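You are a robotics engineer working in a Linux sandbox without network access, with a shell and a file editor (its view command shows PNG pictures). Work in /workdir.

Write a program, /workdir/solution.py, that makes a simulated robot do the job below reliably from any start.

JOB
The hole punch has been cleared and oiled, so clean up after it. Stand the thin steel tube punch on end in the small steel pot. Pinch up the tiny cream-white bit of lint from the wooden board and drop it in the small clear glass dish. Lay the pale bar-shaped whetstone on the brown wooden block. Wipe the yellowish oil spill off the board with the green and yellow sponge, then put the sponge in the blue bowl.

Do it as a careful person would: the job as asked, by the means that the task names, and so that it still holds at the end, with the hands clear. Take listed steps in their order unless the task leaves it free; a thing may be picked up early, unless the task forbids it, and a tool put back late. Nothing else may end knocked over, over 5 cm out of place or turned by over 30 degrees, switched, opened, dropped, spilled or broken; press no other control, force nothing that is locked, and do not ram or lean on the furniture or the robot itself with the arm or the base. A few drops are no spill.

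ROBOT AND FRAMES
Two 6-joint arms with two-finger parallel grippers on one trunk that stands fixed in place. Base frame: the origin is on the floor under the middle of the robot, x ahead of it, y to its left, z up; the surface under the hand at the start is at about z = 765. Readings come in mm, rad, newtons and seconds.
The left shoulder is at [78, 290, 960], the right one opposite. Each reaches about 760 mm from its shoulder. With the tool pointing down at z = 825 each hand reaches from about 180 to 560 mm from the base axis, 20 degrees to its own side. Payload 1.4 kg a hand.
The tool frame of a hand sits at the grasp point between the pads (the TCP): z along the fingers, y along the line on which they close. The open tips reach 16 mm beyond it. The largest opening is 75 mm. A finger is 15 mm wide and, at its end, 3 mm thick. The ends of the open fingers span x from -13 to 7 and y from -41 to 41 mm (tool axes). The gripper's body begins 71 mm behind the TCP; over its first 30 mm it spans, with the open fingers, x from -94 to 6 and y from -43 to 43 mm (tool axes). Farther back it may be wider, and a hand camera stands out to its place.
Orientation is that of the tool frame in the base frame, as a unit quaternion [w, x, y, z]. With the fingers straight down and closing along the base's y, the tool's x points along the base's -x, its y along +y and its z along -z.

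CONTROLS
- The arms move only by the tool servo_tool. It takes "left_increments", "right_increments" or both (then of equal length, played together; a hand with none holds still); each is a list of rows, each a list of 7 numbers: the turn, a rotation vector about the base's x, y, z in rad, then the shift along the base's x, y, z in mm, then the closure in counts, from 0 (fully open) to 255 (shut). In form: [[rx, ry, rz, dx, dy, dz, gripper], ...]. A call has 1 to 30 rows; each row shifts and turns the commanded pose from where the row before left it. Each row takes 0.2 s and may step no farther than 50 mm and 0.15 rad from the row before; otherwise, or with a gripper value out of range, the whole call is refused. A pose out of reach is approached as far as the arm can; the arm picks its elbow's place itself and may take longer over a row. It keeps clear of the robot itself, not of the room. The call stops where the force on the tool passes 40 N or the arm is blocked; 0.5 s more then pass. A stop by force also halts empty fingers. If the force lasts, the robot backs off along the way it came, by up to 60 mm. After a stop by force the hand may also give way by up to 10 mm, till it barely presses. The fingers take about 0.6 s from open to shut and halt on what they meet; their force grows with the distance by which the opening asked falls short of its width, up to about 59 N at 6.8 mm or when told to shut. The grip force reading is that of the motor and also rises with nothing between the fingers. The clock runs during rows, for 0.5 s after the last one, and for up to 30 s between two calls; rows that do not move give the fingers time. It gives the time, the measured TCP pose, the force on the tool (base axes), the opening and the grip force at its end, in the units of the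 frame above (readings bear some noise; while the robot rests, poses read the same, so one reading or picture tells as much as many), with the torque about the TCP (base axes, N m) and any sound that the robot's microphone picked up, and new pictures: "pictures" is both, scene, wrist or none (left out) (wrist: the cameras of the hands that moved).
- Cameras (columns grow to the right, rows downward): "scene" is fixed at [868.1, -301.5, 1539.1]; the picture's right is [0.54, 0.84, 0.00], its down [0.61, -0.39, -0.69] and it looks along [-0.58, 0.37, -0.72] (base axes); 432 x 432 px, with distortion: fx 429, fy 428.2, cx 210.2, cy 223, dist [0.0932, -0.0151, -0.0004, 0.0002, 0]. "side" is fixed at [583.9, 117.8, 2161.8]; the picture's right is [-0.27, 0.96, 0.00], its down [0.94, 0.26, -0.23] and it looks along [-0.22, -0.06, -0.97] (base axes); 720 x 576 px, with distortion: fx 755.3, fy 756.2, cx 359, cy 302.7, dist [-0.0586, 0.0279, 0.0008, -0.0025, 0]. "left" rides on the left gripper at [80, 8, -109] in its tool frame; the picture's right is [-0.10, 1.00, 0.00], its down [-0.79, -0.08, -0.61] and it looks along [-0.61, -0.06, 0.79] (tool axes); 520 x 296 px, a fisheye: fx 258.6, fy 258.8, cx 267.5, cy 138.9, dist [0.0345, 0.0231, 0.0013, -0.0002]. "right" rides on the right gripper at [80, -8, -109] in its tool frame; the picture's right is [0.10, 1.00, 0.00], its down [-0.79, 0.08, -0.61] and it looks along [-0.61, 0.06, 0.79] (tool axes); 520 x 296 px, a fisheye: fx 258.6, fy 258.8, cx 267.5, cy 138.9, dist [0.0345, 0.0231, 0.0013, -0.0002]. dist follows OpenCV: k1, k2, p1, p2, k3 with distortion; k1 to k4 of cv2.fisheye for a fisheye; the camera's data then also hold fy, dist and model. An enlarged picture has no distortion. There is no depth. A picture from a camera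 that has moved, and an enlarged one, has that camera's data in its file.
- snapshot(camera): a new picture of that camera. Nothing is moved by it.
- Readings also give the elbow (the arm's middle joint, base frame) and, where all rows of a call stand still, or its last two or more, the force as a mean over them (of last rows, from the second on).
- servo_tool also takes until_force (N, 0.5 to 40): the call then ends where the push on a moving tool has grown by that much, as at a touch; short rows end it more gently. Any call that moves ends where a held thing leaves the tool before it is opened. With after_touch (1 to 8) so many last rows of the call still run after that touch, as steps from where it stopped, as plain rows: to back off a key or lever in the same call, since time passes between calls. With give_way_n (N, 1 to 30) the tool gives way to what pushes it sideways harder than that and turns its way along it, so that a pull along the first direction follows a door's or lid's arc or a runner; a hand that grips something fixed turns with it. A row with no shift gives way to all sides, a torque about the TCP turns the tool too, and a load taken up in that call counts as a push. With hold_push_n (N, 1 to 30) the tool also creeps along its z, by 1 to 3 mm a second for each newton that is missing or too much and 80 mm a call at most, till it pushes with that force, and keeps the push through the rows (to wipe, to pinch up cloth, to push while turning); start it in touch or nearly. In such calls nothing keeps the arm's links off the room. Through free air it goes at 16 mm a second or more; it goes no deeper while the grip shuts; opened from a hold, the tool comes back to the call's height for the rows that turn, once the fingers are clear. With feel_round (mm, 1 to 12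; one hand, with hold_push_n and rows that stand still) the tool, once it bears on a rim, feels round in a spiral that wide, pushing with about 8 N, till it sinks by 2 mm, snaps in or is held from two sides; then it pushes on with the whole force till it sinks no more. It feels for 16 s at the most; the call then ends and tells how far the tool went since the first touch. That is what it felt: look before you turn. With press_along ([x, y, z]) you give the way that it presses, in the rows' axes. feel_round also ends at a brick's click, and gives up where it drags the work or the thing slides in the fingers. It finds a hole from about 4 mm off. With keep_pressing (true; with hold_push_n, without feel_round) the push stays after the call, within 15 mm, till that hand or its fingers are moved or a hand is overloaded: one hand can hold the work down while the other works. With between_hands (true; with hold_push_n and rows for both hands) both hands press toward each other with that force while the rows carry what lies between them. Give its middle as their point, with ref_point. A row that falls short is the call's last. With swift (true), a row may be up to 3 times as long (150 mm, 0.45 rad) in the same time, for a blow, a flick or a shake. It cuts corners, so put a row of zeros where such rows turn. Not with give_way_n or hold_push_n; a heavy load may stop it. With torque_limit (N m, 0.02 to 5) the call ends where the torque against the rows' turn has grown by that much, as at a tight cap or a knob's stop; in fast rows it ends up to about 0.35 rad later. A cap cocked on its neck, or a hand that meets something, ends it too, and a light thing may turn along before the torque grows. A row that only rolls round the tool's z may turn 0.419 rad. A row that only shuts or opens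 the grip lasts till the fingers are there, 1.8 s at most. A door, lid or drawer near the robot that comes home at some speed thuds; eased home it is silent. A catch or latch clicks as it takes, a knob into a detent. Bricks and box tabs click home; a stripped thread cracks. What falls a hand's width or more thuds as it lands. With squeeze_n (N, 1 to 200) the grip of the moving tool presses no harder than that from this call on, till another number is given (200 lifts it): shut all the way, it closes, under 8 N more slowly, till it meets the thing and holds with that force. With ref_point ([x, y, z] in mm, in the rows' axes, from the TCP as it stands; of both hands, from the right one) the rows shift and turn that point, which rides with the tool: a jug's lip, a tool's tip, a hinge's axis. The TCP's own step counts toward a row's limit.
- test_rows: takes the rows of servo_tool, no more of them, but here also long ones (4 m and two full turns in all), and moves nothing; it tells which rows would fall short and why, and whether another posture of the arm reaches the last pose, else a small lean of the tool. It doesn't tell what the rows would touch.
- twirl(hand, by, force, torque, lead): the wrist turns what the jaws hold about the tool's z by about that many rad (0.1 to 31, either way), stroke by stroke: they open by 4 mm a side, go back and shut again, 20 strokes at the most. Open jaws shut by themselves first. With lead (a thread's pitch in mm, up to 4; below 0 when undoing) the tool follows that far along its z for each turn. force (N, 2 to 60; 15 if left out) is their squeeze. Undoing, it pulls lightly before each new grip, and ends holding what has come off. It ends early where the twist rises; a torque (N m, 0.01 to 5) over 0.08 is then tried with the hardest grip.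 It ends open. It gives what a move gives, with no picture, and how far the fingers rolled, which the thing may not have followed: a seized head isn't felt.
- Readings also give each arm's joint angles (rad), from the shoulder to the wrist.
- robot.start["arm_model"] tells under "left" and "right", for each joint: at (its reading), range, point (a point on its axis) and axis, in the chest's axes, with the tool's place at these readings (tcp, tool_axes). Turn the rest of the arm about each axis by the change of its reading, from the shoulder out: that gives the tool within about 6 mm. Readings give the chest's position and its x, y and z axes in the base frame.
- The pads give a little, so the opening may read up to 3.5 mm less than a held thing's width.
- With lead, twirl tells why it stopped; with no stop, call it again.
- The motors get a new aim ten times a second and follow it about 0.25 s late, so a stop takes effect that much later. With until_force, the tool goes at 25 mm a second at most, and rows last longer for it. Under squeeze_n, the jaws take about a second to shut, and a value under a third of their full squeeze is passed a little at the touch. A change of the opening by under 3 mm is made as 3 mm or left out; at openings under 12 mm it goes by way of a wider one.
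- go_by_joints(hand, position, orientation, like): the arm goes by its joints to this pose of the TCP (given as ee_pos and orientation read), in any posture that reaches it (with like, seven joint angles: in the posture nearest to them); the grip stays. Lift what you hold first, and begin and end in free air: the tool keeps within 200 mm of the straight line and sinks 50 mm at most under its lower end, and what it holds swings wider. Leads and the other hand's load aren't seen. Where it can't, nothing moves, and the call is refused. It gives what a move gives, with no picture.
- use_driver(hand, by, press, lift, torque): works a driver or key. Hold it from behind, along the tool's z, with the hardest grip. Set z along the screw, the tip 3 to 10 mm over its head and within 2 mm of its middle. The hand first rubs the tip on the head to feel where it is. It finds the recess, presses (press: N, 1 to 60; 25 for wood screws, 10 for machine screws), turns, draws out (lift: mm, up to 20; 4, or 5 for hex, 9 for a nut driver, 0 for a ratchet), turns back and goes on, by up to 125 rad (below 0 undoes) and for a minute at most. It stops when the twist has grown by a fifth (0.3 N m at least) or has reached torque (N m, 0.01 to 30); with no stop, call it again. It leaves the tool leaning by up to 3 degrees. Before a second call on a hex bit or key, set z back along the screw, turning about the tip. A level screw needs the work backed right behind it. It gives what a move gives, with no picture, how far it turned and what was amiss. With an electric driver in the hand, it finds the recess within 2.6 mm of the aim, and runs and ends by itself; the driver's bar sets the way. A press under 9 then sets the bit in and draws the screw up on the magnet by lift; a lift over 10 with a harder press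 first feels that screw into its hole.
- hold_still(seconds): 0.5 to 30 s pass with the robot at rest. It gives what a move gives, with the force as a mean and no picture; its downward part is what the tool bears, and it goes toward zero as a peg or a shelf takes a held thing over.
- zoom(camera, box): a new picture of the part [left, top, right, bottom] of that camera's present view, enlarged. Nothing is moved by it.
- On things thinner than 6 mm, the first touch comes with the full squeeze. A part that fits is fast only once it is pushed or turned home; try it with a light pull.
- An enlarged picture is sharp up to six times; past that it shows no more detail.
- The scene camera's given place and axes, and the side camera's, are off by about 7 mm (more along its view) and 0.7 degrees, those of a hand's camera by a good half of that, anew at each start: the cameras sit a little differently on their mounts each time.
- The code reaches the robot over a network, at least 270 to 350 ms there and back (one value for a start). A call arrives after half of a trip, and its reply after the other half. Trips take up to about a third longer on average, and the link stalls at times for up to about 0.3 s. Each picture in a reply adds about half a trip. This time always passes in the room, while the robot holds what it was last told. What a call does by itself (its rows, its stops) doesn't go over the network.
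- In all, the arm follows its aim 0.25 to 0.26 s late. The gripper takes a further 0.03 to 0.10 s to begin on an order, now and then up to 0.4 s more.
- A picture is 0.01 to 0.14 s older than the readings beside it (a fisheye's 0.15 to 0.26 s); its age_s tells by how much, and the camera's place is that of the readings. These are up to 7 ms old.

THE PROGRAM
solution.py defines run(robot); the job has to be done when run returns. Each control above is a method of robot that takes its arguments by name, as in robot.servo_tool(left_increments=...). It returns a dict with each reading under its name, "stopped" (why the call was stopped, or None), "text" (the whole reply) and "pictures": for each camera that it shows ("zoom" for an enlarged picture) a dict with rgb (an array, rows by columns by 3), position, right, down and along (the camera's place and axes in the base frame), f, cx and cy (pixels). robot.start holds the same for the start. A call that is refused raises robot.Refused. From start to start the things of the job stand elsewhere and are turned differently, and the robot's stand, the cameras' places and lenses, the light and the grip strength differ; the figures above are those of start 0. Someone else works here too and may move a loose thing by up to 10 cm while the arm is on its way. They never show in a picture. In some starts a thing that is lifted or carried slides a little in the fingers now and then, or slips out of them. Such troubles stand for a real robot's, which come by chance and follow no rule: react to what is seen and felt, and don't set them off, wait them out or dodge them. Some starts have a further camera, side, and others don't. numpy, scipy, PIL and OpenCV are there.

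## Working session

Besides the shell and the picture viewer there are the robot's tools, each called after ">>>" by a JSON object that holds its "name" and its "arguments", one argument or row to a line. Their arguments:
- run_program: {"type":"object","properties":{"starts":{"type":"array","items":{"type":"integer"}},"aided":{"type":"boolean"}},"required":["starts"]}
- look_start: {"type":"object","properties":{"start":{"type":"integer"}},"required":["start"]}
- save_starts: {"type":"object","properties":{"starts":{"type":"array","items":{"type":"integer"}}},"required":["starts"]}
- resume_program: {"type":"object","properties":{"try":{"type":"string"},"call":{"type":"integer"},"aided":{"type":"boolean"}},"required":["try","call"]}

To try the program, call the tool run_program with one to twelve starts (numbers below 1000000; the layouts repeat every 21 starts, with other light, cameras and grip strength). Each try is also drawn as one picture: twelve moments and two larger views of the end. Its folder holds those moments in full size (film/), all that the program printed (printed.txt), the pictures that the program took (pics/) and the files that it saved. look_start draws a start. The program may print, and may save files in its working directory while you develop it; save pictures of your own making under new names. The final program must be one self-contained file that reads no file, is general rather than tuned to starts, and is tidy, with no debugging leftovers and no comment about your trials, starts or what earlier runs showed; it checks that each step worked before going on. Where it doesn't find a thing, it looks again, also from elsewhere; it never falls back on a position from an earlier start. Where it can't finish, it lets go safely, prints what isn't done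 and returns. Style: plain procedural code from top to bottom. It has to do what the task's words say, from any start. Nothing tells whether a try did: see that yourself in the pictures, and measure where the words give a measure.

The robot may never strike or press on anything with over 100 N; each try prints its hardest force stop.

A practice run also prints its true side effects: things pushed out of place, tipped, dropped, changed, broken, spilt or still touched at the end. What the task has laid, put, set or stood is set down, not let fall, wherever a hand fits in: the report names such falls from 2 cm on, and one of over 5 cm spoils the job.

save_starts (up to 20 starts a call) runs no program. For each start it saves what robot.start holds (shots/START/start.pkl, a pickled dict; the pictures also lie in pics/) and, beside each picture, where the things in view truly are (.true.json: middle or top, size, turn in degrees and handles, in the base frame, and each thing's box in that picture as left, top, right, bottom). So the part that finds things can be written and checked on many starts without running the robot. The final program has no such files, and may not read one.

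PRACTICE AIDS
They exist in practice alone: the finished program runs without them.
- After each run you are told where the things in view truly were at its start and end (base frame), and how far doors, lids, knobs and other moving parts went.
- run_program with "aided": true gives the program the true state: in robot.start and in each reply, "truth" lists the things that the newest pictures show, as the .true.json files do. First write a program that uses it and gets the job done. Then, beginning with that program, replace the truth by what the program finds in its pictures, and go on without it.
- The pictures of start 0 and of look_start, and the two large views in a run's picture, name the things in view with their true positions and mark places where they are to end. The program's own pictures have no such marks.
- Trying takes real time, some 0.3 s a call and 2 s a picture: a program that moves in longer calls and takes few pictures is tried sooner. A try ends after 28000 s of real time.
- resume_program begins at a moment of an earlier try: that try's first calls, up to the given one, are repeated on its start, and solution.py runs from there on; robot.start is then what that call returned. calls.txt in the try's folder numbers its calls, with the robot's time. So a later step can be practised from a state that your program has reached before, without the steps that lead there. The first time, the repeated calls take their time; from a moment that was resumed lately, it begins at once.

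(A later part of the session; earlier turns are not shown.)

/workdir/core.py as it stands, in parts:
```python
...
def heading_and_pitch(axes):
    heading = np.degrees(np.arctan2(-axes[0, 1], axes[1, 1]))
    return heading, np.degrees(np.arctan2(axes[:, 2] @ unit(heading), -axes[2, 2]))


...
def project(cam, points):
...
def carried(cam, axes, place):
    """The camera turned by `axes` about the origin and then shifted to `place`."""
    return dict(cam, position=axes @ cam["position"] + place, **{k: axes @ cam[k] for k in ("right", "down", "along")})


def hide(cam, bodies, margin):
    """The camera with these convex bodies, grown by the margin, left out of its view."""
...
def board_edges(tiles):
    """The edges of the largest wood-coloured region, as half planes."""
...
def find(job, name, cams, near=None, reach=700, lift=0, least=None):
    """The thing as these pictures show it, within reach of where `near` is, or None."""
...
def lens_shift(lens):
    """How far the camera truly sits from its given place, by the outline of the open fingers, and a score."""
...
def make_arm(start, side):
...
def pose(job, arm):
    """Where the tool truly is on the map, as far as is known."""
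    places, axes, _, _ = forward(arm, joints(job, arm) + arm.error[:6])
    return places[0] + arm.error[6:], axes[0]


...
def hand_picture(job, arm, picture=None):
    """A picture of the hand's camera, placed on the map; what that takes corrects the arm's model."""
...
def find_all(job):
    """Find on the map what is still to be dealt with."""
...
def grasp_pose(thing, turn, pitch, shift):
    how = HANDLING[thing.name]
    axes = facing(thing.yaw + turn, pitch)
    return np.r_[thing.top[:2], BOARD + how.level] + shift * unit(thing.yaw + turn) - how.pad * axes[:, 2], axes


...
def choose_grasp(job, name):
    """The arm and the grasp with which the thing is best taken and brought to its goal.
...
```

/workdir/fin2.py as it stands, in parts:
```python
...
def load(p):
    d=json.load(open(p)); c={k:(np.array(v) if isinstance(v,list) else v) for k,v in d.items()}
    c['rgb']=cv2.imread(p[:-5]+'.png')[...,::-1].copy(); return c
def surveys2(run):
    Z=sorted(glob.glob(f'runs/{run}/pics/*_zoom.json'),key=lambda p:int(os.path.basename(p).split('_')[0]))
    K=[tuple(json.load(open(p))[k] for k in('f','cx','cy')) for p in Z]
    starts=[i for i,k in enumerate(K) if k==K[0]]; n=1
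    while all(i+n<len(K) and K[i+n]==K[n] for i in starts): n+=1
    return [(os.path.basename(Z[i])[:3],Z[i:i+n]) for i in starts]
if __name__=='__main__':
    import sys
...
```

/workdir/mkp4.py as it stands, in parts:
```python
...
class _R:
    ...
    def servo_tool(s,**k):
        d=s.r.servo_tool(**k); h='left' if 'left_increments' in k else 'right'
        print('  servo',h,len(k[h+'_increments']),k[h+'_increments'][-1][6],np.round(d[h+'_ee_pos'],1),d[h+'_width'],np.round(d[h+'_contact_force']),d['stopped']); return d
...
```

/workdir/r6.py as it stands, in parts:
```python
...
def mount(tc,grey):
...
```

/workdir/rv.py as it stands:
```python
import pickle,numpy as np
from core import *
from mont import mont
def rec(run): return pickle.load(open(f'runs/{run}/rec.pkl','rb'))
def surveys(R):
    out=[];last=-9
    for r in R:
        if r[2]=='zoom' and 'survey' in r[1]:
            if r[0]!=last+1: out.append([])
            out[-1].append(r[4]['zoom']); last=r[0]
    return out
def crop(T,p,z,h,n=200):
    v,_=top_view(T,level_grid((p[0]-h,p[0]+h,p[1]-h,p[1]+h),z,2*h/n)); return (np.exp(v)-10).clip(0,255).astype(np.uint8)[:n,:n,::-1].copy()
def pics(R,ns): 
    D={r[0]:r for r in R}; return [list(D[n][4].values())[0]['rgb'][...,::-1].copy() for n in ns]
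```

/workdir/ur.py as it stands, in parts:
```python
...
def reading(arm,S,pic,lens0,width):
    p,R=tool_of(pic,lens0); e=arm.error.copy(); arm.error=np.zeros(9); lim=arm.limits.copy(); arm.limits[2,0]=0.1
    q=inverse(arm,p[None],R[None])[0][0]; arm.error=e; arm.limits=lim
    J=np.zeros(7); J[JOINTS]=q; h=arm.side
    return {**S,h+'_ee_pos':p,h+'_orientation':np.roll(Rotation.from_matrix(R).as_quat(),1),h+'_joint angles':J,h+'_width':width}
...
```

View /workdir/v/f1.png

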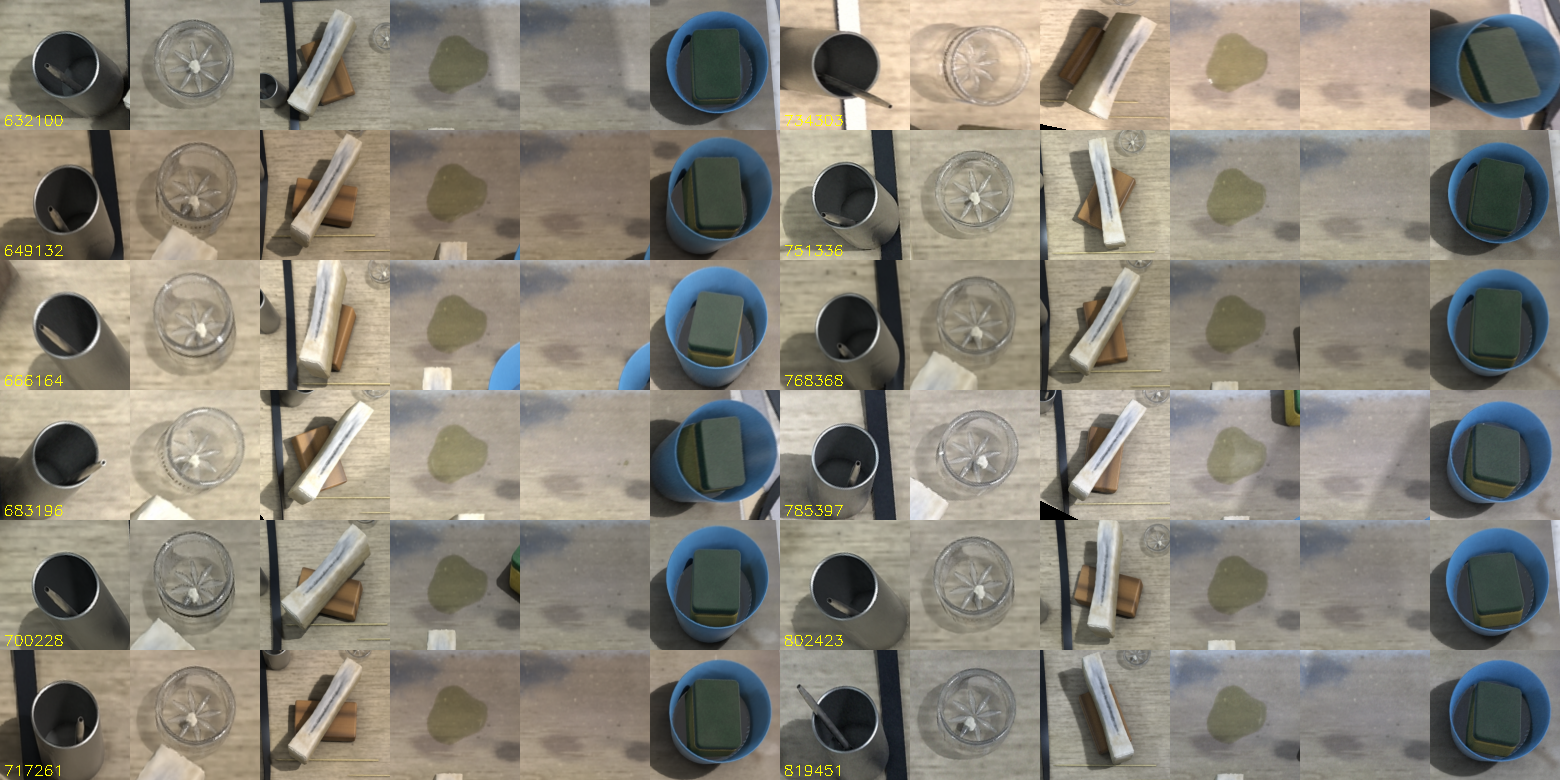

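```bash
cd /workdir; export OMP_NUM_THREADS=1 OPENBLAS_NUM_THREADS=1; cat > d68.py <<'EOF'
from fin2 import *
run='065_start734303'; S=surveys2(run); print([s[0] for s in S])
A,B,C=([load(p) for p in S[i][1]] for i in (0,1,2))
job=SimpleNamespace(edges=board_edges(A),things={},old_things={},done=set(),tiles=[hide(a,[],0) for a in A]); job.old_tiles=job.tiles
find_all(job)
for t in job.things.values(): print(t)
c=np.array([450,60,765.])
top=np.hstack([crop(B,c,767,260,780),crop(C,c,767,260,780)])
bot=np.hstack([cv2.resize(cv2.imread(f'runs/{run}/pics/{f}_left.png'),(780,444),interpolation=cv2.INTER_CUBIC) for f in('054','058')])
cv2.imwrite('v/a.png',np.vstack([top,bot]))
EOF
python d68.py
```

```text
['004', '044', '072', '126', '177', '227', '275', '323', '371', '418', '443', '456', '507']
namespace(name='bowl', top=array([596., 354., 821.]), yaw=0, score=0.7294166684150696)
namespace(name='sponge', top=array([438.5, 370.5, 797. ]), yaw=np.float64(-60.0), score=0.6467660069465637)
namespace(name='block', top=array([661.,   7., 787.]), yaw=np.float64(-33.0), score=0.5945947170257568)
namespace(name='pot', top=array([ 545., -173.,  815.]), yaw=0, score=1.034496545791626)
namespace(name='stone', top=array([624., 182., 810.]), yaw=np.float64(1.5), score=0.6373099684715271)
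namespace(name='dish', top=array([521.25,  66.25, 782.  ]), yaw=0, score=0.3884482979774475)
namespace(name='oil', top=array([422.5, 206.5, 765. ]), yaw=0, score=0.7643406987190247)
namespace(name='punch', top=array([ 385.5 , -188.25,  768.  ]), yaw=np.float64(61.5), score=0.6899713277816772)
namespace(name='lint', top=array([380.25, 105.25, 768.  ]), yaw=0, score=0.6460195779800415)
```

View /workdir/v/a.png

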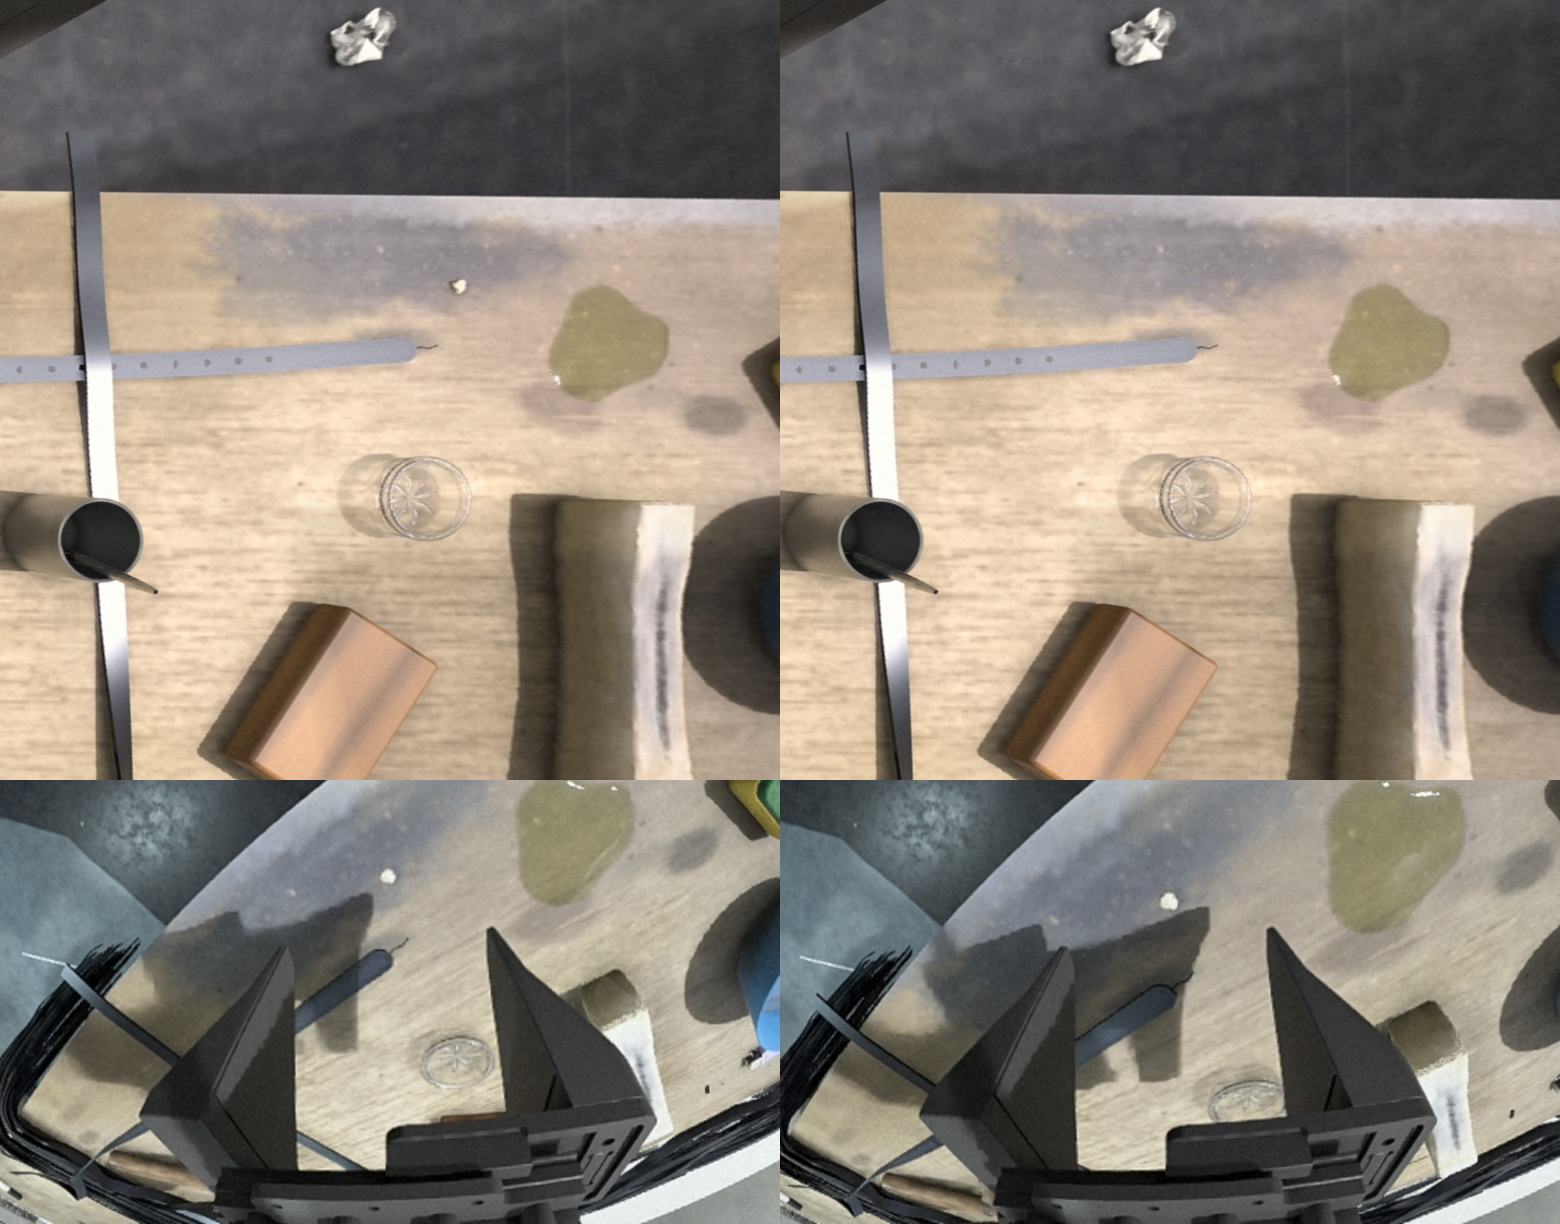

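```bash
cd /workdir; cat > solution.py <<'EOF'
import numpy as np
def run(robot):
    s=robot.start
    print('start',s['left_ee_pos'],s['left_orientation'],s['left_width'],s['left_contact_force'])
    for o in (13,9,5,0):
        d=robot.servo_tool(left_increments=[[0,0,0,0,0,0,round(255*(1-o/75))]]*3,squeeze_n=200,pictures='wrist')
        print(o,d['t'],d['left_ee_pos'],d['left_width'],d['left_grasp_force'],d['left_contact_force'],d['stopped'],[t for t in d.get('truth',[]) if 'lint' in str(t)], [l for l in d['text'].split('\n') if 'sound' in l or 'hear' in l])
EOF
```

```text
(no output)
```

>>> {"name": "resume_program", "arguments": {
  "try": "065_start734303",
  "call": 50,
  "aided": true
}}

```text
start 734303: the program ran to its end; ended at 138 s after 4 calls; force stops 0; side effects: lint is still touched; sponge was laid on the spill, not wiped over it; picture: runs/066_start734303/film.png
truly, at the start (base frame, mm): fine hole punch middle [368.0, -190.0, 768.0], turned 64.0 degrees; tool pot middle [527.0, -173.0, 790.0], turned -16.0 degrees; glass dish middle [500.0, 63.0, 774.0], turned -90.0 degrees; whetstone middle [599.0, 180.0, 788.0], turned 0.0 degrees; burnishing block middle [638.0, 6.0, 776.0], turned -32.0 degrees; sponge middle [414.0, 359.0, 781.0]; water bowl middle [569.0, 344.0, 793.0], turned -21.0 degrees
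truly, at the end (base frame, mm): fine hole punch middle [544.0, -169.0, 807.0], turned 20.0 degrees; tool pot middle [527.0, -173.0, 790.0], turned -15.0 degrees; bit of lint middle [360.0, 100.0, 767.0], turned -90.0 degrees; glass dish middle [500.0, 63.0, 774.0], turned -90.0 degrees; whetstone middle [599.0, 180.0, 788.0], turned 0.0 degrees; burnishing block middle [638.0, 6.0, 776.0], turned -32.0 degrees; sponge middle [414.0, 359.0, 781.0]; water bowl middle [569.0, 344.0, 793.0], turned -21.0 degrees; stitched belt middle [415.0, -420.0, 775.0], its own corners [[394.0, 66.0, 766.0], [350.0, -916.0, 770.0], [466.0, -693.0, 779.0], [430.0, -266.0, 766.0]], 100% lying open; belt blank middle [451.0, -598.0, 716.0], its own corners [[719.0, -448.0, 785.0], [224.0, -558.0, 366.0], [632.0, -668.0, 777.0], [700.0, -657.0, 778.0]], 99% lying open; oily skewer middle [720.0, 0.0, 766.0], turned -90.0 degrees; belt blank middle [474.0, -557.0, 721.0], its own corners [[900.0, -534.0, 773.0], [240.0, -517.0, 418.0], [245.0, -568.0, 715.0], [470.0, -581.0, 779.0]], 100% lying open; belt blank middle [488.0, -515.0, 734.0], its own corners [[911.0, -513.0, 771.0], [273.0, -516.0, 758.0], [276.0, -435.0, 464.0], [912.0, -531.0, 772.0]], 100% lying open; belt blank middle [498.0, -571.0, 730.0], its own corners [[915.0, -544.0, 772.0], [232.0, -534.0, 436.0], [230.0, -584.0, 670.0], [400.0, -608.0, 782.0]], 100% lying open; belt blank middle [494.0, -507.0, 728.0], its own corners [[848.0, -480.0, 768.0], [247.0, -485.0, 436.0], [266.0, -533.0, 751.0], [937.0, -504.0, 770.0]], 100% lying open; belt blank middle [487.0, -572.0, 720.0], its own corners [[920.0, -574.0, 769.0], [266.0, -452.0, 442.0], [345.0, -613.0, 772.0], [801.0, -607.0, 767.0]], 100% lying open
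start [362.7, 88.2, 781.0] [0.033, 0.264, 0.964, -0.004] 27.0 [0.1, -1.1, 9.1]
13 127.5 [363.3, 88.9, 781.0] 13.5 3.3 [1.2, -1.7, 10.9] None [{'name': 'bit of lint', 'centre': [360.0, 100.0, 767.0], 'size': [8.0, 9.0, 4.0], 'yaw': -90.0, 'tilt': 6, 'foot_top_z': [764.0, 769.0]}] []
9 129.3 [363.5, 88.9, 781.0] 9.9 3.7 [1.5, -0.6, 10.1] None [{'name': 'bit of lint', 'centre': [360.0, 100.0, 767.0], 'size': [8.0, 9.0, 4.0], 'yaw': -90.0, 'tilt': 6, 'foot_top_z': [764.0, 769.0]}] []
5 131.2 [364.0, 89.0, 781.3] 7.3 16.5 [-0.5, 0.2, 9.7] None [{'name': 'bit of lint', 'centre': [360.0, 100.0, 767.0], 'size': [8.0, 9.0, 4.0], 'yaw': -90.0, 'tilt': 6, 'foot_top_z': [764.0, 769.0]}] []
0 137.5 [364.0, 89.0, 781.3] 7.3 16.6 [-0.1, -0.9, 9.3] None [{'name': 'bit of lint', 'centre': [360.0, 100.0, 767.0], 'size': [8.0, 9.0, 4.0], 'yaw': -90.0, 'tilt': 6, 'foot_top_z': [764.0, 769.0]}] []
```

```bash
cd /workdir; cp core_v10.py solution.py; R=$(ls -d runs/*_start734303 | tail -1); echo $R; python - <<EOF
import glob,cv2,numpy as np
F=sorted(glob.glob('$R/pics/*left.png')); print(F)
I=[cv2.resize(cv2.imread(f)[40:170,200:340],(350,325),interpolation=cv2.INTER_CUBIC) for f in F[-4:]]
cv2.imwrite('v/a.png',np.hstack(I))
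EOF
```

```text
runs/066_start734303
['runs/066_start734303/pics/065_left.png', 'runs/066_start734303/pics/066_left.png', 'runs/066_start734303/pics/067_left.png', 'runs/066_start734303/pics/068_left.png']
```

View /workdir/v/a.png

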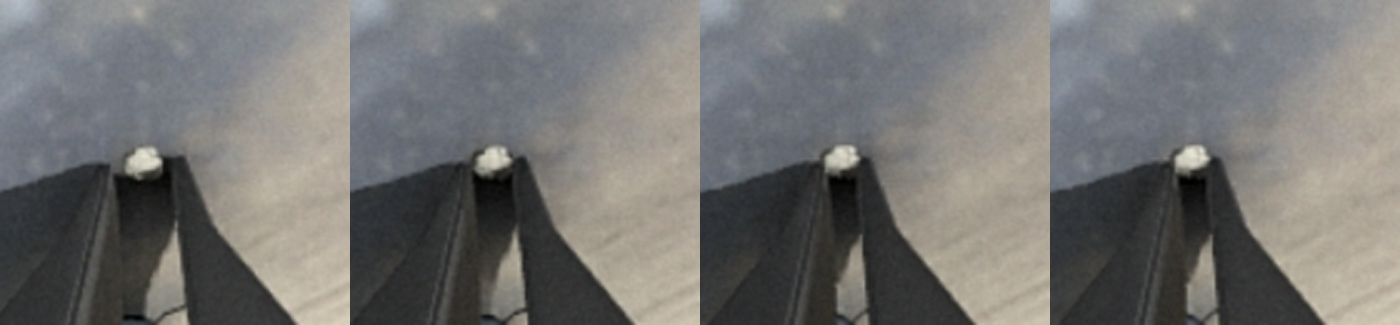

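```bash
cd /workdir; cat > solution.py <<'EOF'
import numpy as np
def run(robot):
    def show(o,d): print(o,d['t'],d['left_ee_pos'],d['left_width'],d['left_grasp_force'],d['left_contact_force'],d.get('stopped'),[t for t in d.get('truth',[]) if 'lint' in str(t)])
    show('start',robot.start); print(robot.start.get('text','')[:900])
    d=robot.servo_tool(left_increments=[[0,0,0,0,0,0,255]]*3,squeeze_n=200,pictures='both'); show(0,d); print(d['text'][:900])
EOF
```

```text
(no output)
```

>>> {"name": "resume_program", "arguments": {
  "try": "065_start734303",
  "call": 53,
  "aided": true
}}

```text
start 734303: the program ran to its end; ended at 133 s after 1 calls; force stops 0; side effects: sponge was laid on the spill, not wiped over it; picture: runs/067_start734303/film.png
truly, at the start (base frame, mm): fine hole punch middle [368.0, -190.0, 768.0], turned 64.0 degrees; tool pot middle [527.0, -173.0, 790.0], turned -16.0 degrees; glass dish middle [500.0, 63.0, 774.0], turned -90.0 degrees; whetstone middle [599.0, 180.0, 788.0], turned 0.0 degrees; burnishing block middle [638.0, 6.0, 776.0], turned -32.0 degrees; sponge middle [414.0, 359.0, 781.0]; water bowl middle [569.0, 344.0, 793.0], turned -21.0 degrees
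truly, at the end (base frame, mm): fine hole punch middle [544.0, -169.0, 807.0], turned 20.0 degrees; tool pot middle [527.0, -173.0, 790.0], turned -15.0 degrees; glass dish middle [500.0, 63.0, 774.0], turned -90.0 degrees; whetstone middle [599.0, 180.0, 788.0], turned 0.0 degrees; burnishing block middle [638.0, 6.0, 776.0], turned -32.0 degrees; sponge middle [414.0, 359.0, 781.0]; water bowl middle [569.0, 344.0, 793.0], turned -21.0 degrees; stitched belt middle [415.0, -420.0, 775.0], its own corners [[394.0, 66.0, 766.0], [350.0, -916.0, 770.0], [466.0, -693.0, 779.0], [430.0, -266.0, 766.0]], 100% lying open; belt blank middle [451.0, -598.0, 716.0], its own corners [[719.0, -448.0, 785.0], [224.0, -558.0, 366.0], [632.0, -668.0, 777.0], [700.0, -657.0, 778.0]], 99% lying open; oily skewer middle [720.0, 0.0, 766.0], turned -90.0 degrees; belt blank middle [474.0, -557.0, 721.0], its own corners [[900.0, -534.0, 773.0], [240.0, -517.0, 418.0], [245.0, -568.0, 715.0], [470.0, -581.0, 779.0]], 100% lying open; belt blank middle [488.0, -515.0, 734.0], its own corners [[911.0, -513.0, 771.0], [273.0, -516.0, 758.0], [276.0, -435.0, 464.0], [912.0, -531.0, 772.0]], 100% lying open; belt blank middle [498.0, -571.0, 730.0], its own corners [[915.0, -544.0, 772.0], [232.0, -534.0, 436.0], [230.0, -584.0, 670.0], [400.0, -608.0, 782.0]], 100% lying open; belt blank middle [494.0, -507.0, 728.0], its own corners [[848.0, -480.0, 768.0], [247.0, -485.0, 436.0], [266.0, -533.0, 751.0], [937.0, -504.0, 770.0]], 100% lying open; belt blank middle [487.0, -572.0, 720.0], its own corners [[920.0, -574.0, 769.0], [266.0, -452.0, 442.0], [345.0, -613.0, 772.0], [801.0, -607.0, 767.0]], 100% lying open; belt blank middle [485.0, -598.0, 721.0], its own corners [[911.0, -589.0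, 770.0], [244.0, -517.0, 441.0], [243.0, -534.0, 436.0], [826.0, -630.0, 766.0]], 100% lying open
start 131.0 [364.1, 88.6, 781.2] 3.4 1.5 [-1.9, 0.5, 3.7] None [{'name': 'bit of lint', 'centre': [358.0, 101.0, 769.0], 'size': [8.0, 9.0, 4.0], 'yaw': -19.0, 'tilt': 101, 'foot_top_z': [763.0, 775.0]}]
t: 131.0
left_ee_pos: [364.1, 88.6, 781.2]
left_orientation: [0.038, 0.263, 0.964, -0.003]
left_contact_force: [-1.9, 0.5, 3.7]
left_mean force: [2.44, -1.86, 9.97]
left_torque: [0.02, -0.09, 0.08]
left_width: 3.4
left_grasp_force: 1.5
left_joint angles: [0.607, 0.684, 0.0, 1.717, 0.667, 1.59, 0.073]
left_elbow: [213.0, 193.0, 1165.0]
right_ee_pos: [184.1, -506.0, 960.5]
right_orientation: [0.089, 0.441, 0.89, -0.077]
right_contact_force: [-1.0, 1.2, -0.9]
right_mean force: [-0.71, 1.24, -0.39]
right_torque: [0.02, 0.0, 0.02]
right_width: 74.9
right_grasp_force: 0.1
right_joint angles: [-0.986, -0.168, 0.0, 2.042, 1.035, 1.614, -0.072]
right_elbow: [47.0, -280.1, 1220.1]
left joints allow a turn about the tool's z of: [2.094, -2.094]
chest position: [0.1, 0.1, 960.0]
chest axes: [[1.0, 0.0, 0.0001], [0.0, 1.0, 0.0], [-0.0001, 0.0, 1.0]]
0 132.4 [364.7, 88.6, 781.5] 0.0 43.2 [0.8, -1.0, 10.4] None []
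t: 132.4
left_ee_pos: [364.7, 88.6, 781.5]
left_orientation: [0.039, 0.263, 0.964, -0.003]
left_contact_force: [0.8, -1.0, 10.4]
left_mean force: [0.74, -1.04, 9.92]
left_torque: [0.17, 0.15, -0.02]
left_width: 0.0
left_grasp_force: 43.2
left_joint angles: [0.607, 0.684, 0.0, 1.717, 0.665, 1.592, 0.073]
left_elbow: [213.0, 193.0, 1165.0]
right_ee_pos: [184.1, -506.0, 960.5]
right_orientation: [0.089, 0.441, 0.89, -0.077]
right_contact_force: [-0.5, 1.3, -0.1]
right_mean force: [-0.59, 1.11, -0.43]
right_torque: [0.0, -0.01, -0.03]
right_width: 74.9
right_grasp_force: 0.0
right_joint angles: [-0.986, -0.168, 0.0, 2.042, 1.035, 1.614, -0.072]
right_elbow: [47.0, -280.1, 1220.1]
left joints allow a turn about the tool's z of: [2.094, -2.094]
chest position: [0.1, 0.1, 960.0]
chest axes: [[1.0, 0.0, 0.0001], [0.0, 1.0, 0.0], [-0.0001, 0.0, 1.0]]
```

```bash
cd /workdir; cp core_v10.py solution.py
```

```text
(no output)
```

```bash
cd /workdir; cat > solution.py <<'EOF'
import numpy as np
def run(robot):
    def show(o,d): print(o,d['t'],d['left_ee_pos'],d['left_width'],d['left_grasp_force'],d['left_contact_force'],d.get('stopped'),[t for t in d.get('truth',[]) if 'lint' in str(t)])
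    show('start',robot.start)
    show('snap',{**robot.start,**robot.snapshot(camera='left')})
    show('hold',robot.hold_still(seconds=1))
    show('snap',{**robot.start,**robot.snapshot(camera='left')})
    d=robot.servo_tool(left_increments=[[0,0,0,0,0,0,255]]*3,squeeze_n=200,pictures='both'); show(0,d)
EOF
```

```text
(no output)
```

>>> {"name": "resume_program", "arguments": {
  "try": "065_start734303",
  "call": 53,
  "aided": true
}}

```text
start 734303: the program ran to its end; ended at 136 s after 4 calls; force stops 0; side effects: sponge was laid on the spill, not wiped over it; picture: runs/068_start734303/film.png
truly, at the start (base frame, mm): fine hole punch middle [368.0, -190.0, 768.0], turned 64.0 degrees; tool pot middle [527.0, -173.0, 790.0], turned -16.0 degrees; glass dish middle [500.0, 63.0, 774.0], turned -90.0 degrees; whetstone middle [599.0, 180.0, 788.0], turned 0.0 degrees; burnishing block middle [638.0, 6.0, 776.0], turned -32.0 degrees; sponge middle [414.0, 359.0, 781.0]; water bowl middle [569.0, 344.0, 793.0], turned -21.0 degrees
truly, at the end (base frame, mm): fine hole punch middle [544.0, -169.0, 807.0], turned 20.0 degrees; tool pot middle [527.0, -173.0, 790.0], turned -15.0 degrees; glass dish middle [500.0, 63.0, 774.0], turned -90.0 degrees; whetstone middle [599.0, 180.0, 788.0], turned 0.0 degrees; burnishing block middle [638.0, 6.0, 776.0], turned -32.0 degrees; sponge middle [414.0, 359.0, 781.0]; water bowl middle [569.0, 344.0, 793.0], turned -21.0 degrees; stitched belt middle [415.0, -420.0, 775.0], its own corners [[394.0, 66.0, 766.0], [350.0, -916.0, 770.0], [466.0, -693.0, 779.0], [430.0, -266.0, 766.0]], 100% lying open; belt blank middle [451.0, -598.0, 716.0], its own corners [[719.0, -448.0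, 785.0], [224.0, -558.0, 366.0], [632.0, -668.0, 777.0], [700.0, -657.0, 778.0]], 99% lying open; oily skewer middle [720.0, 0.0, 766.0], turned -90.0 degrees; belt blank middle [474.0, -557.0, 721.0], its own corners [[900.0, -534.0, 773.0], [240.0, -517.0, 418.0], [245.0, -568.0, 715.0], [470.0, -581.0, 779.0]], 100% lying open; belt blank middle [488.0, -515.0, 734.0], its own corners [[911.0, -513.0, 771.0], [273.0, -516.0, 758.0], [276.0, -435.0, 464.0], [912.0, -531.0, 772.0]], 100% lying open; belt blank middle [498.0, -571.0, 730.0], its own corners [[915.0, -544.0, 772.0], [232.0, -534.0, 436.0], [230.0, -584.0, 670.0], [400.0, -608.0, 782.0]], 100% lying open; belt blank middle [494.0, -507.0, 728.0], its own corners [[848.0, -480.0, 768.0], [247.0, -485.0, 436.0], [266.0, -533.0, 751.0], [937.0, -504.0, 770.0]], 100% lying open; belt blank middle [487.0, -572.0, 720.0], its own corners [[920.0, -574.0, 769.0], [266.0, -452.0, 442.0], [345.0, -613.0, 772.0], [801.0, -607.0, 767.0]], 100% lying open; belt blank middle [485.0, -598.0, 721.0], its own corners [[911.0, -589.0, 770.0], [244.0, -517.0, 441.0], [243.0, -534.0, 436.0], [826.0, -630.0, 766.0]], 100% lying open
start 131.0 [364.1, 88.6, 781.2] 3.4 1.5 [-1.9, 0.5, 3.7] None [{'name': 'bit of lint', 'centre': [358.0, 101.0, 769.0], 'size': [8.0, 9.0, 4.0], 'yaw': -19.0, 'tilt': 101, 'foot_top_z': [763.0, 775.0]}]
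snap 131.0 [364.1, 88.6, 781.2] 3.4 1.5 [-1.9, 0.5, 3.7] None [{'name': 'bit of lint', 'centre': [241.0, -358.0, 821.0], 'size': [8.0, 9.0, 4.0], 'yaw': -79.0, 'tilt': 80, 'foot_top_z': [815.0, 827.0]}]
hold 133.2 [363.7, 87.5, 781.3] 4.4 0.0 [0.4, -0.8, 9.3] None [{'name': 'bit of lint', 'centre': [741.0, -1362.0, 762.0], 'size': [8.0, 9.0, 4.0], 'yaw': 116.0, 'tilt': 6, 'foot_top_z': [759.0, 764.0]}]
snap 131.0 [364.1, 88.6, 781.2] 3.4 1.5 [-1.9, 0.5, 3.7] None []
0 135.2 [364.5, 88.0, 781.2] 0.0 43.3 [1.2, -1.7, 10.4] None []
```

```bash
cd /workdir; cp core_v10.py solution.py
```

```text
(no output)
```

```bash
cd /workdir; export OMP_NUM_THREADS=1 OPENBLAS_NUM_THREADS=1; cat > d69.py <<'EOF'
from fin2 import *
p=load('runs/066_start734303/pics/066_left.json'); 
R=Rotation.from_quat(np.roll([0.036, 0.264, 0.964, -0.004],-1)).as_matrix()
S=load('runs/065_start734303/pics/000_left.json')
# nominal mount from the task's figures
nom=dict(position=np.array([80,8,-109.]),right=np.array([-0.10,1,0.]),down=np.array([-0.79,-0.08,-0.61]),along=np.array([-0.61,-0.06,0.79]))
lens=carried(p,R.T,-R.T@np.array([363.5,88.9,781.0])); print({k:np.round(lens[k],3) for k in nom})
o=load('runs/065_start734303/pics/058_left.json'); sh,sc=lens_shift(dict(lens,rgb=o['rgb'])); print(sh,sc)
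lens=carried(lens,np.eye(3),sh)
Z=9; x0,y0=220,70
im=cv2.resize(p['rgb'][y0:y0+70,x0:x0+90,::-1],None,fx=Z,fy=Z,interpolation=cv2.INTER_CUBIC)
for pt,c in [((6,5,16),(0,0,255)),((6,-5,16),(0,0,255)),((-4,5,16),(0,255,255)),((-4,-5,16),(0,255,255)),((-13,5,16),(255,0,0)),((-13,-5,16),(255,0,0)),((0,0,13),(0,255,0))]:
    u=project(lens,np.array(pt,float)); cv2.circle(im,(int((u[0]-x0+.5)*Z),int((u[1]-y0+.5)*Z)),4,c,-1)
cv2.imwrite('v/a.png',im)
EOF
python d69.py; grep -l lint *.py | head -30; ls runs | awk -F_ '{print $1}' | uniq | tr '\n' ' '
```

```text
{'position': array([  80.485,    6.743, -111.07 ]), 'right': array([-0.099,  0.995, -0.006]), 'down': array([-0.787, -0.082, -0.611]), 'along': array([-0.609, -0.056,  0.792])}
[-5.38637714  6.02358847  4.4950799 ] 0.63242674
bench.py
core.py
core015.py
core016.py
core021.py
core_v1.py
core_v10.py
core_v2.py
core_v3.py
core_v4.py
core_v5.py
core_v6.py
core_v7.py
core_v8.py
core_v9.py
d13.py
d14.py
d22.py
d27.py
d3.py
d35.py
d4.py
d42.py
d43.py
d44.py
d45.py
d53.py
d64.py
data.py
e1.py
003 004 005 006 007 008 009 010 011 012 013 014 015 016 017 018 019 020 021 022 023 024 025 026 027 028 029 030 031 032 033 034 035 036 037 038 039 040 041 042 043 044 045 046 047 048 049 050 051 052 053 054 055 056 057 058 060 061 062 064 065 066 067 068 
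```

View /workdir/v/a.png

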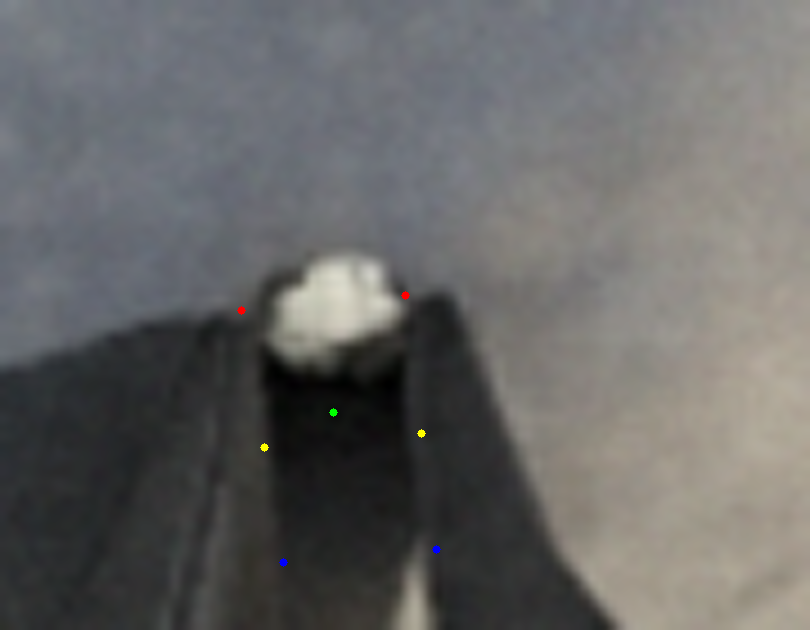

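```bash
cd /workdir; export OMP_NUM_THREADS=1 OPENBLAS_NUM_THREADS=1; cat > d70.py <<'EOF'
from fin2 import *
import sys
from multiprocessing import Pool
def one(run):
    S=surveys2(run); a,b=int(S[1][0]),int(S[2][0])
    F=[p for p in sorted(glob.glob(f'runs/{run}/pics/*.json')) if ('left' in p or 'right' in p) and a<int(os.path.basename(p)[:3])<b]
    if len(F)!=4: return None
    sg=1 if 'left' in F[0] else -1
    d=np.array([-0.79,-0.08*sg,-0.61]); r=np.array([-0.1*sg,1,0]); al=np.array([-0.61,-0.06*sg,0.79])
    A=Rotation.from_matrix(np.array([r,d,al]).T).as_matrix().T
    o=load(F[1]); lens=dict(o,position=np.array([80,8*sg,-109.]),right=A[0],down=A[1],along=A[2])
    sh,sc=lens_shift(lens); lens=carried(lens,np.eye(3),sh)
    p=load(F[2]); Z=4; c=project(lens,np.array([2,0,14.])).round().astype(int); x0,y0=c-[24,24]
    im=cv2.resize(p['rgb'][y0:y0+48,x0:x0+48,::-1],None,fx=Z,fy=Z,interpolation=cv2.INTER_CUBIC)
    for pt,col in [((6,7,16),(0,0,255)),((6,-7,16),(0,0,255)),((-4,7,16),(0,255,255)),((-4,-7,16),(0,255,255)),((0,0,13),(0,255,0))]:
        u=project(lens,np.array(pt,float)); cv2.circle(im,(int((u[0]-x0+.5)*Z),int((u[1]-y0+.5)*Z)),2,col,-1)
    cv2.putText(im,run[9:]+('L' if sg>0 else 'R'),(2,188),0,0.45,(0,255,255),1)
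    return im
if __name__=='__main__':
    with Pool(2) as P: I=[i for i in P.map(one,sys.argv[1:]) if i is not None]
    I+=[I[0]*0]*(-len(I)%8)
    cv2.imwrite('v/a.png',np.vstack([np.hstack(I[i:i+8]) for i in range(0,len(I),8)]))
EOF
time python d70.py $(ls runs | grep -E '^(050|058|062|065)')
```

```text
real	0m6.575s
user	0m8.753s
sys	0m2.745s
```

View /workdir/v/a.png

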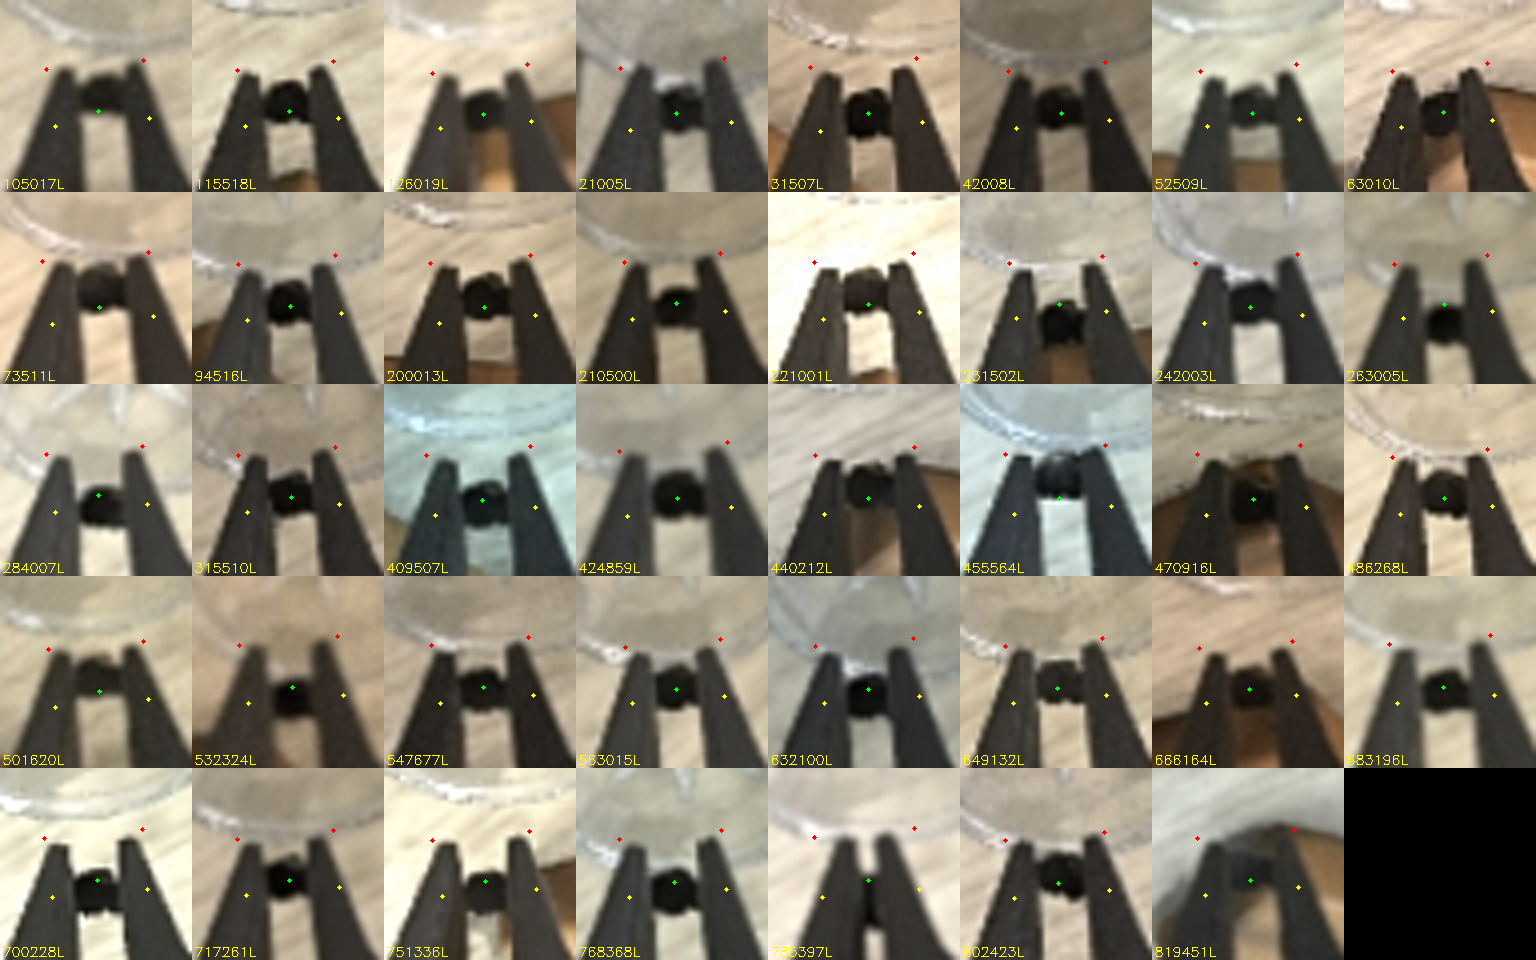

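>>> {"name": "save_starts", "arguments": {
  "starts": [734303]
}}

```text
shots/734303: start.pkl, pics/000_scene.true.json, pics/000_right.true.json, pics/000_left.true.json, pics/000_side.true.json
```

```bash
cd /workdir; export OMP_NUM_THREADS=1 OPENBLAS_NUM_THREADS=1; grep -n -A12 'def reading' ur.py; cat > d71.py <<'EOF'
from ur import *
run='065_start734303'; S=pickle.load(open('shots/734303/start.pkl','rb'))
for s in('left','right'): S['pictures'][s]=load(f'runs/{run}/pics/000_{s}.json')
SV=surveys2(run); A=[hide(load(p),[],0) for p in SV[0][1]]; B=[hide(load(p),[],0) for p in SV[1][1]]
job=SimpleNamespace(now=S,arms=[make_arm(S,s) for s in('left','right')],things={},old_things={},done=set(),doubted=set(),last_arm=None,tiles=A,old_tiles=A,edges=board_edges(A))
arm=job.arms[0]; hand_picture(job,arm,S['pictures']['left']); print('mount',arm.mount,arm.mount_score)
Rr=Rotation.from_quat(np.roll(S['left_orientation'],-1)).as_matrix(); L=carried(S['pictures']['left'],Rr.T,-Rr.T@S['left_ee_pos'])
find_all(job); job.tiles=B; print(job.things['lint']); _,g=choose_grasp(job,'lint'); print(g)
def show(f):
    p,R=pose(job,arm); print(f,'map',p.round(1),np.round(heading_and_pitch(R),1),'lint in tool',((job.things['lint'].top-p)@R).round(1),'mount',arm.mount.round(1),round(arm.mount_score,2))
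for f in('054','058'):
    pic=load(f'runs/{run}/pics/{f}_left.json'); job.now=reading(arm,S,pic,L,75); show(f)
    cam=hand_picture(job,arm,pic); show(f)
    new=find(job,'lint',[cam],job.things['lint'],12,0,0.24); print(new)
    if new: job.things['lint']=new
print('plan',grasp_pose(job.things['lint'],*g)[0])
for f,w in(('065',13.5),('066',9.9)):
    pic=load(f'runs/066_start734303/pics/{f}_left.json'); job.now=reading(arm,S,pic,L,w); show(f)
e=arm.error.copy(); cam=hand_picture(job,arm,pic); show('registered')
pickle.dump((S,B,job.things,job.edges,e,arm.mount,arm.mount_score,g),open('v/u5.pkl','wb'))
EOF
python d71.py
```

```text
8:def reading(arm,S,pic,lens0,width):
9-    p,R=tool_of(pic,lens0); e=arm.error.copy(); arm.error=np.zeros(9); lim=arm.limits.copy(); arm.limits[2,0]=0.1
10-    q=inverse(arm,p[None],R[None])[0][0]; arm.error=e; arm.limits=lim
11-    J=np.zeros(7); J[JOINTS]=q; h=arm.side
12-    return {**S,h+'_ee_pos':p,h+'_orientation':np.roll(Rotation.from_matrix(R).as_quat(),1),h+'_joint angles':J,h+'_width':width}
13-def setup(run,logged):
14-    R0=rec(logged)[0]; S=dict(R0[3]); S['pictures']=R0[4]
15-    T=[hide(load(p),[],0) for p in surveys2(run)[0][1]]
16-    job=SimpleNamespace(now=S,tiles=T,arms=[make_arm(S,s) for s in('left','right')],things={},edges=board_edges(T))
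17-    L={}
18-    for a in job.arms:
19-        hand_picture(job,a,S['pictures'][a.side]); Rr=Rotation.from_quat(np.roll(S[a.side+'_orientation'],-1)).as_matrix()
20-        L[a.side]=carried(S['pictures'][a.side],Rr.T,-Rr.T@S[a.side+'_ee_pos'])
  reg (array([20.2, 13.7, 12.8]), array([-0. ,  3.3,  0.1]))
mount [-6.3  5.1  6.9] 0.7787898
namespace(name='lint', top=array([380.2, 105.2, 768. ]), yaw=0, score=0.6460195779800415)
(-30, 0, 0)
054 map [382.  108.3 870.6] [-29.6  -0.3] lint in tool [ -0.5  -4.  102.5] mount [-6.3  5.1  6.9] 0.78
  reg (array([-3.1,  0.4, -4.6]), array([ 0.5, -0.1,  0.4]))
054 map [378.9 108.7 866. ] [-29.2  -0.5] lint in tool [-3.7 -3.6 97.9] mount [-6.3  5.1  6.9] 0.78
namespace(name='lint', top=array([379.5, 107. , 768. ]), yaw=0, score=0.7994824647903442)
058 map [381.3 105.  823.8] [-29.8   0.5] lint in tool [ 3.1  0.6 55.8] mount [-6.3  5.1  6.9] 0.78
  reg (array([ 0.1,  0.9, -0.9]), array([0.1, 0.2, 0.1]))
058 map [381.4 105.9 822.9] [-29.7   0.3] lint in tool [ 2.5 -0.2 54.9] mount [-6.3  5.1  6.9] 0.78
namespace(name='lint', top=array([380. , 107.5, 768. ]), yaw=0, score=0.7661923766136169)
plan [380.  107.5 781. ]
065 map [383.4 106.  787.3] [-30.    0.4] lint in tool [ 3.9 -0.5 19.3] mount [-6.3  5.1  6.9] 0.78
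066 map [383.6 106.  787.3] [-30.    0.5] lint in tool [ 4.  -0.6 19.3] mount [-6.3  5.1  6.9] 0.78
  reg (array([-1.2, -0.7,  0.7]), array([-0.3, -0.1, -0.4]))
registered map [382.4 105.3 788. ] [-30.4   0.7] lint in tool [ 3.5  0.7 20. ] mount [-6.3  5.1  6.9] 0.78
```

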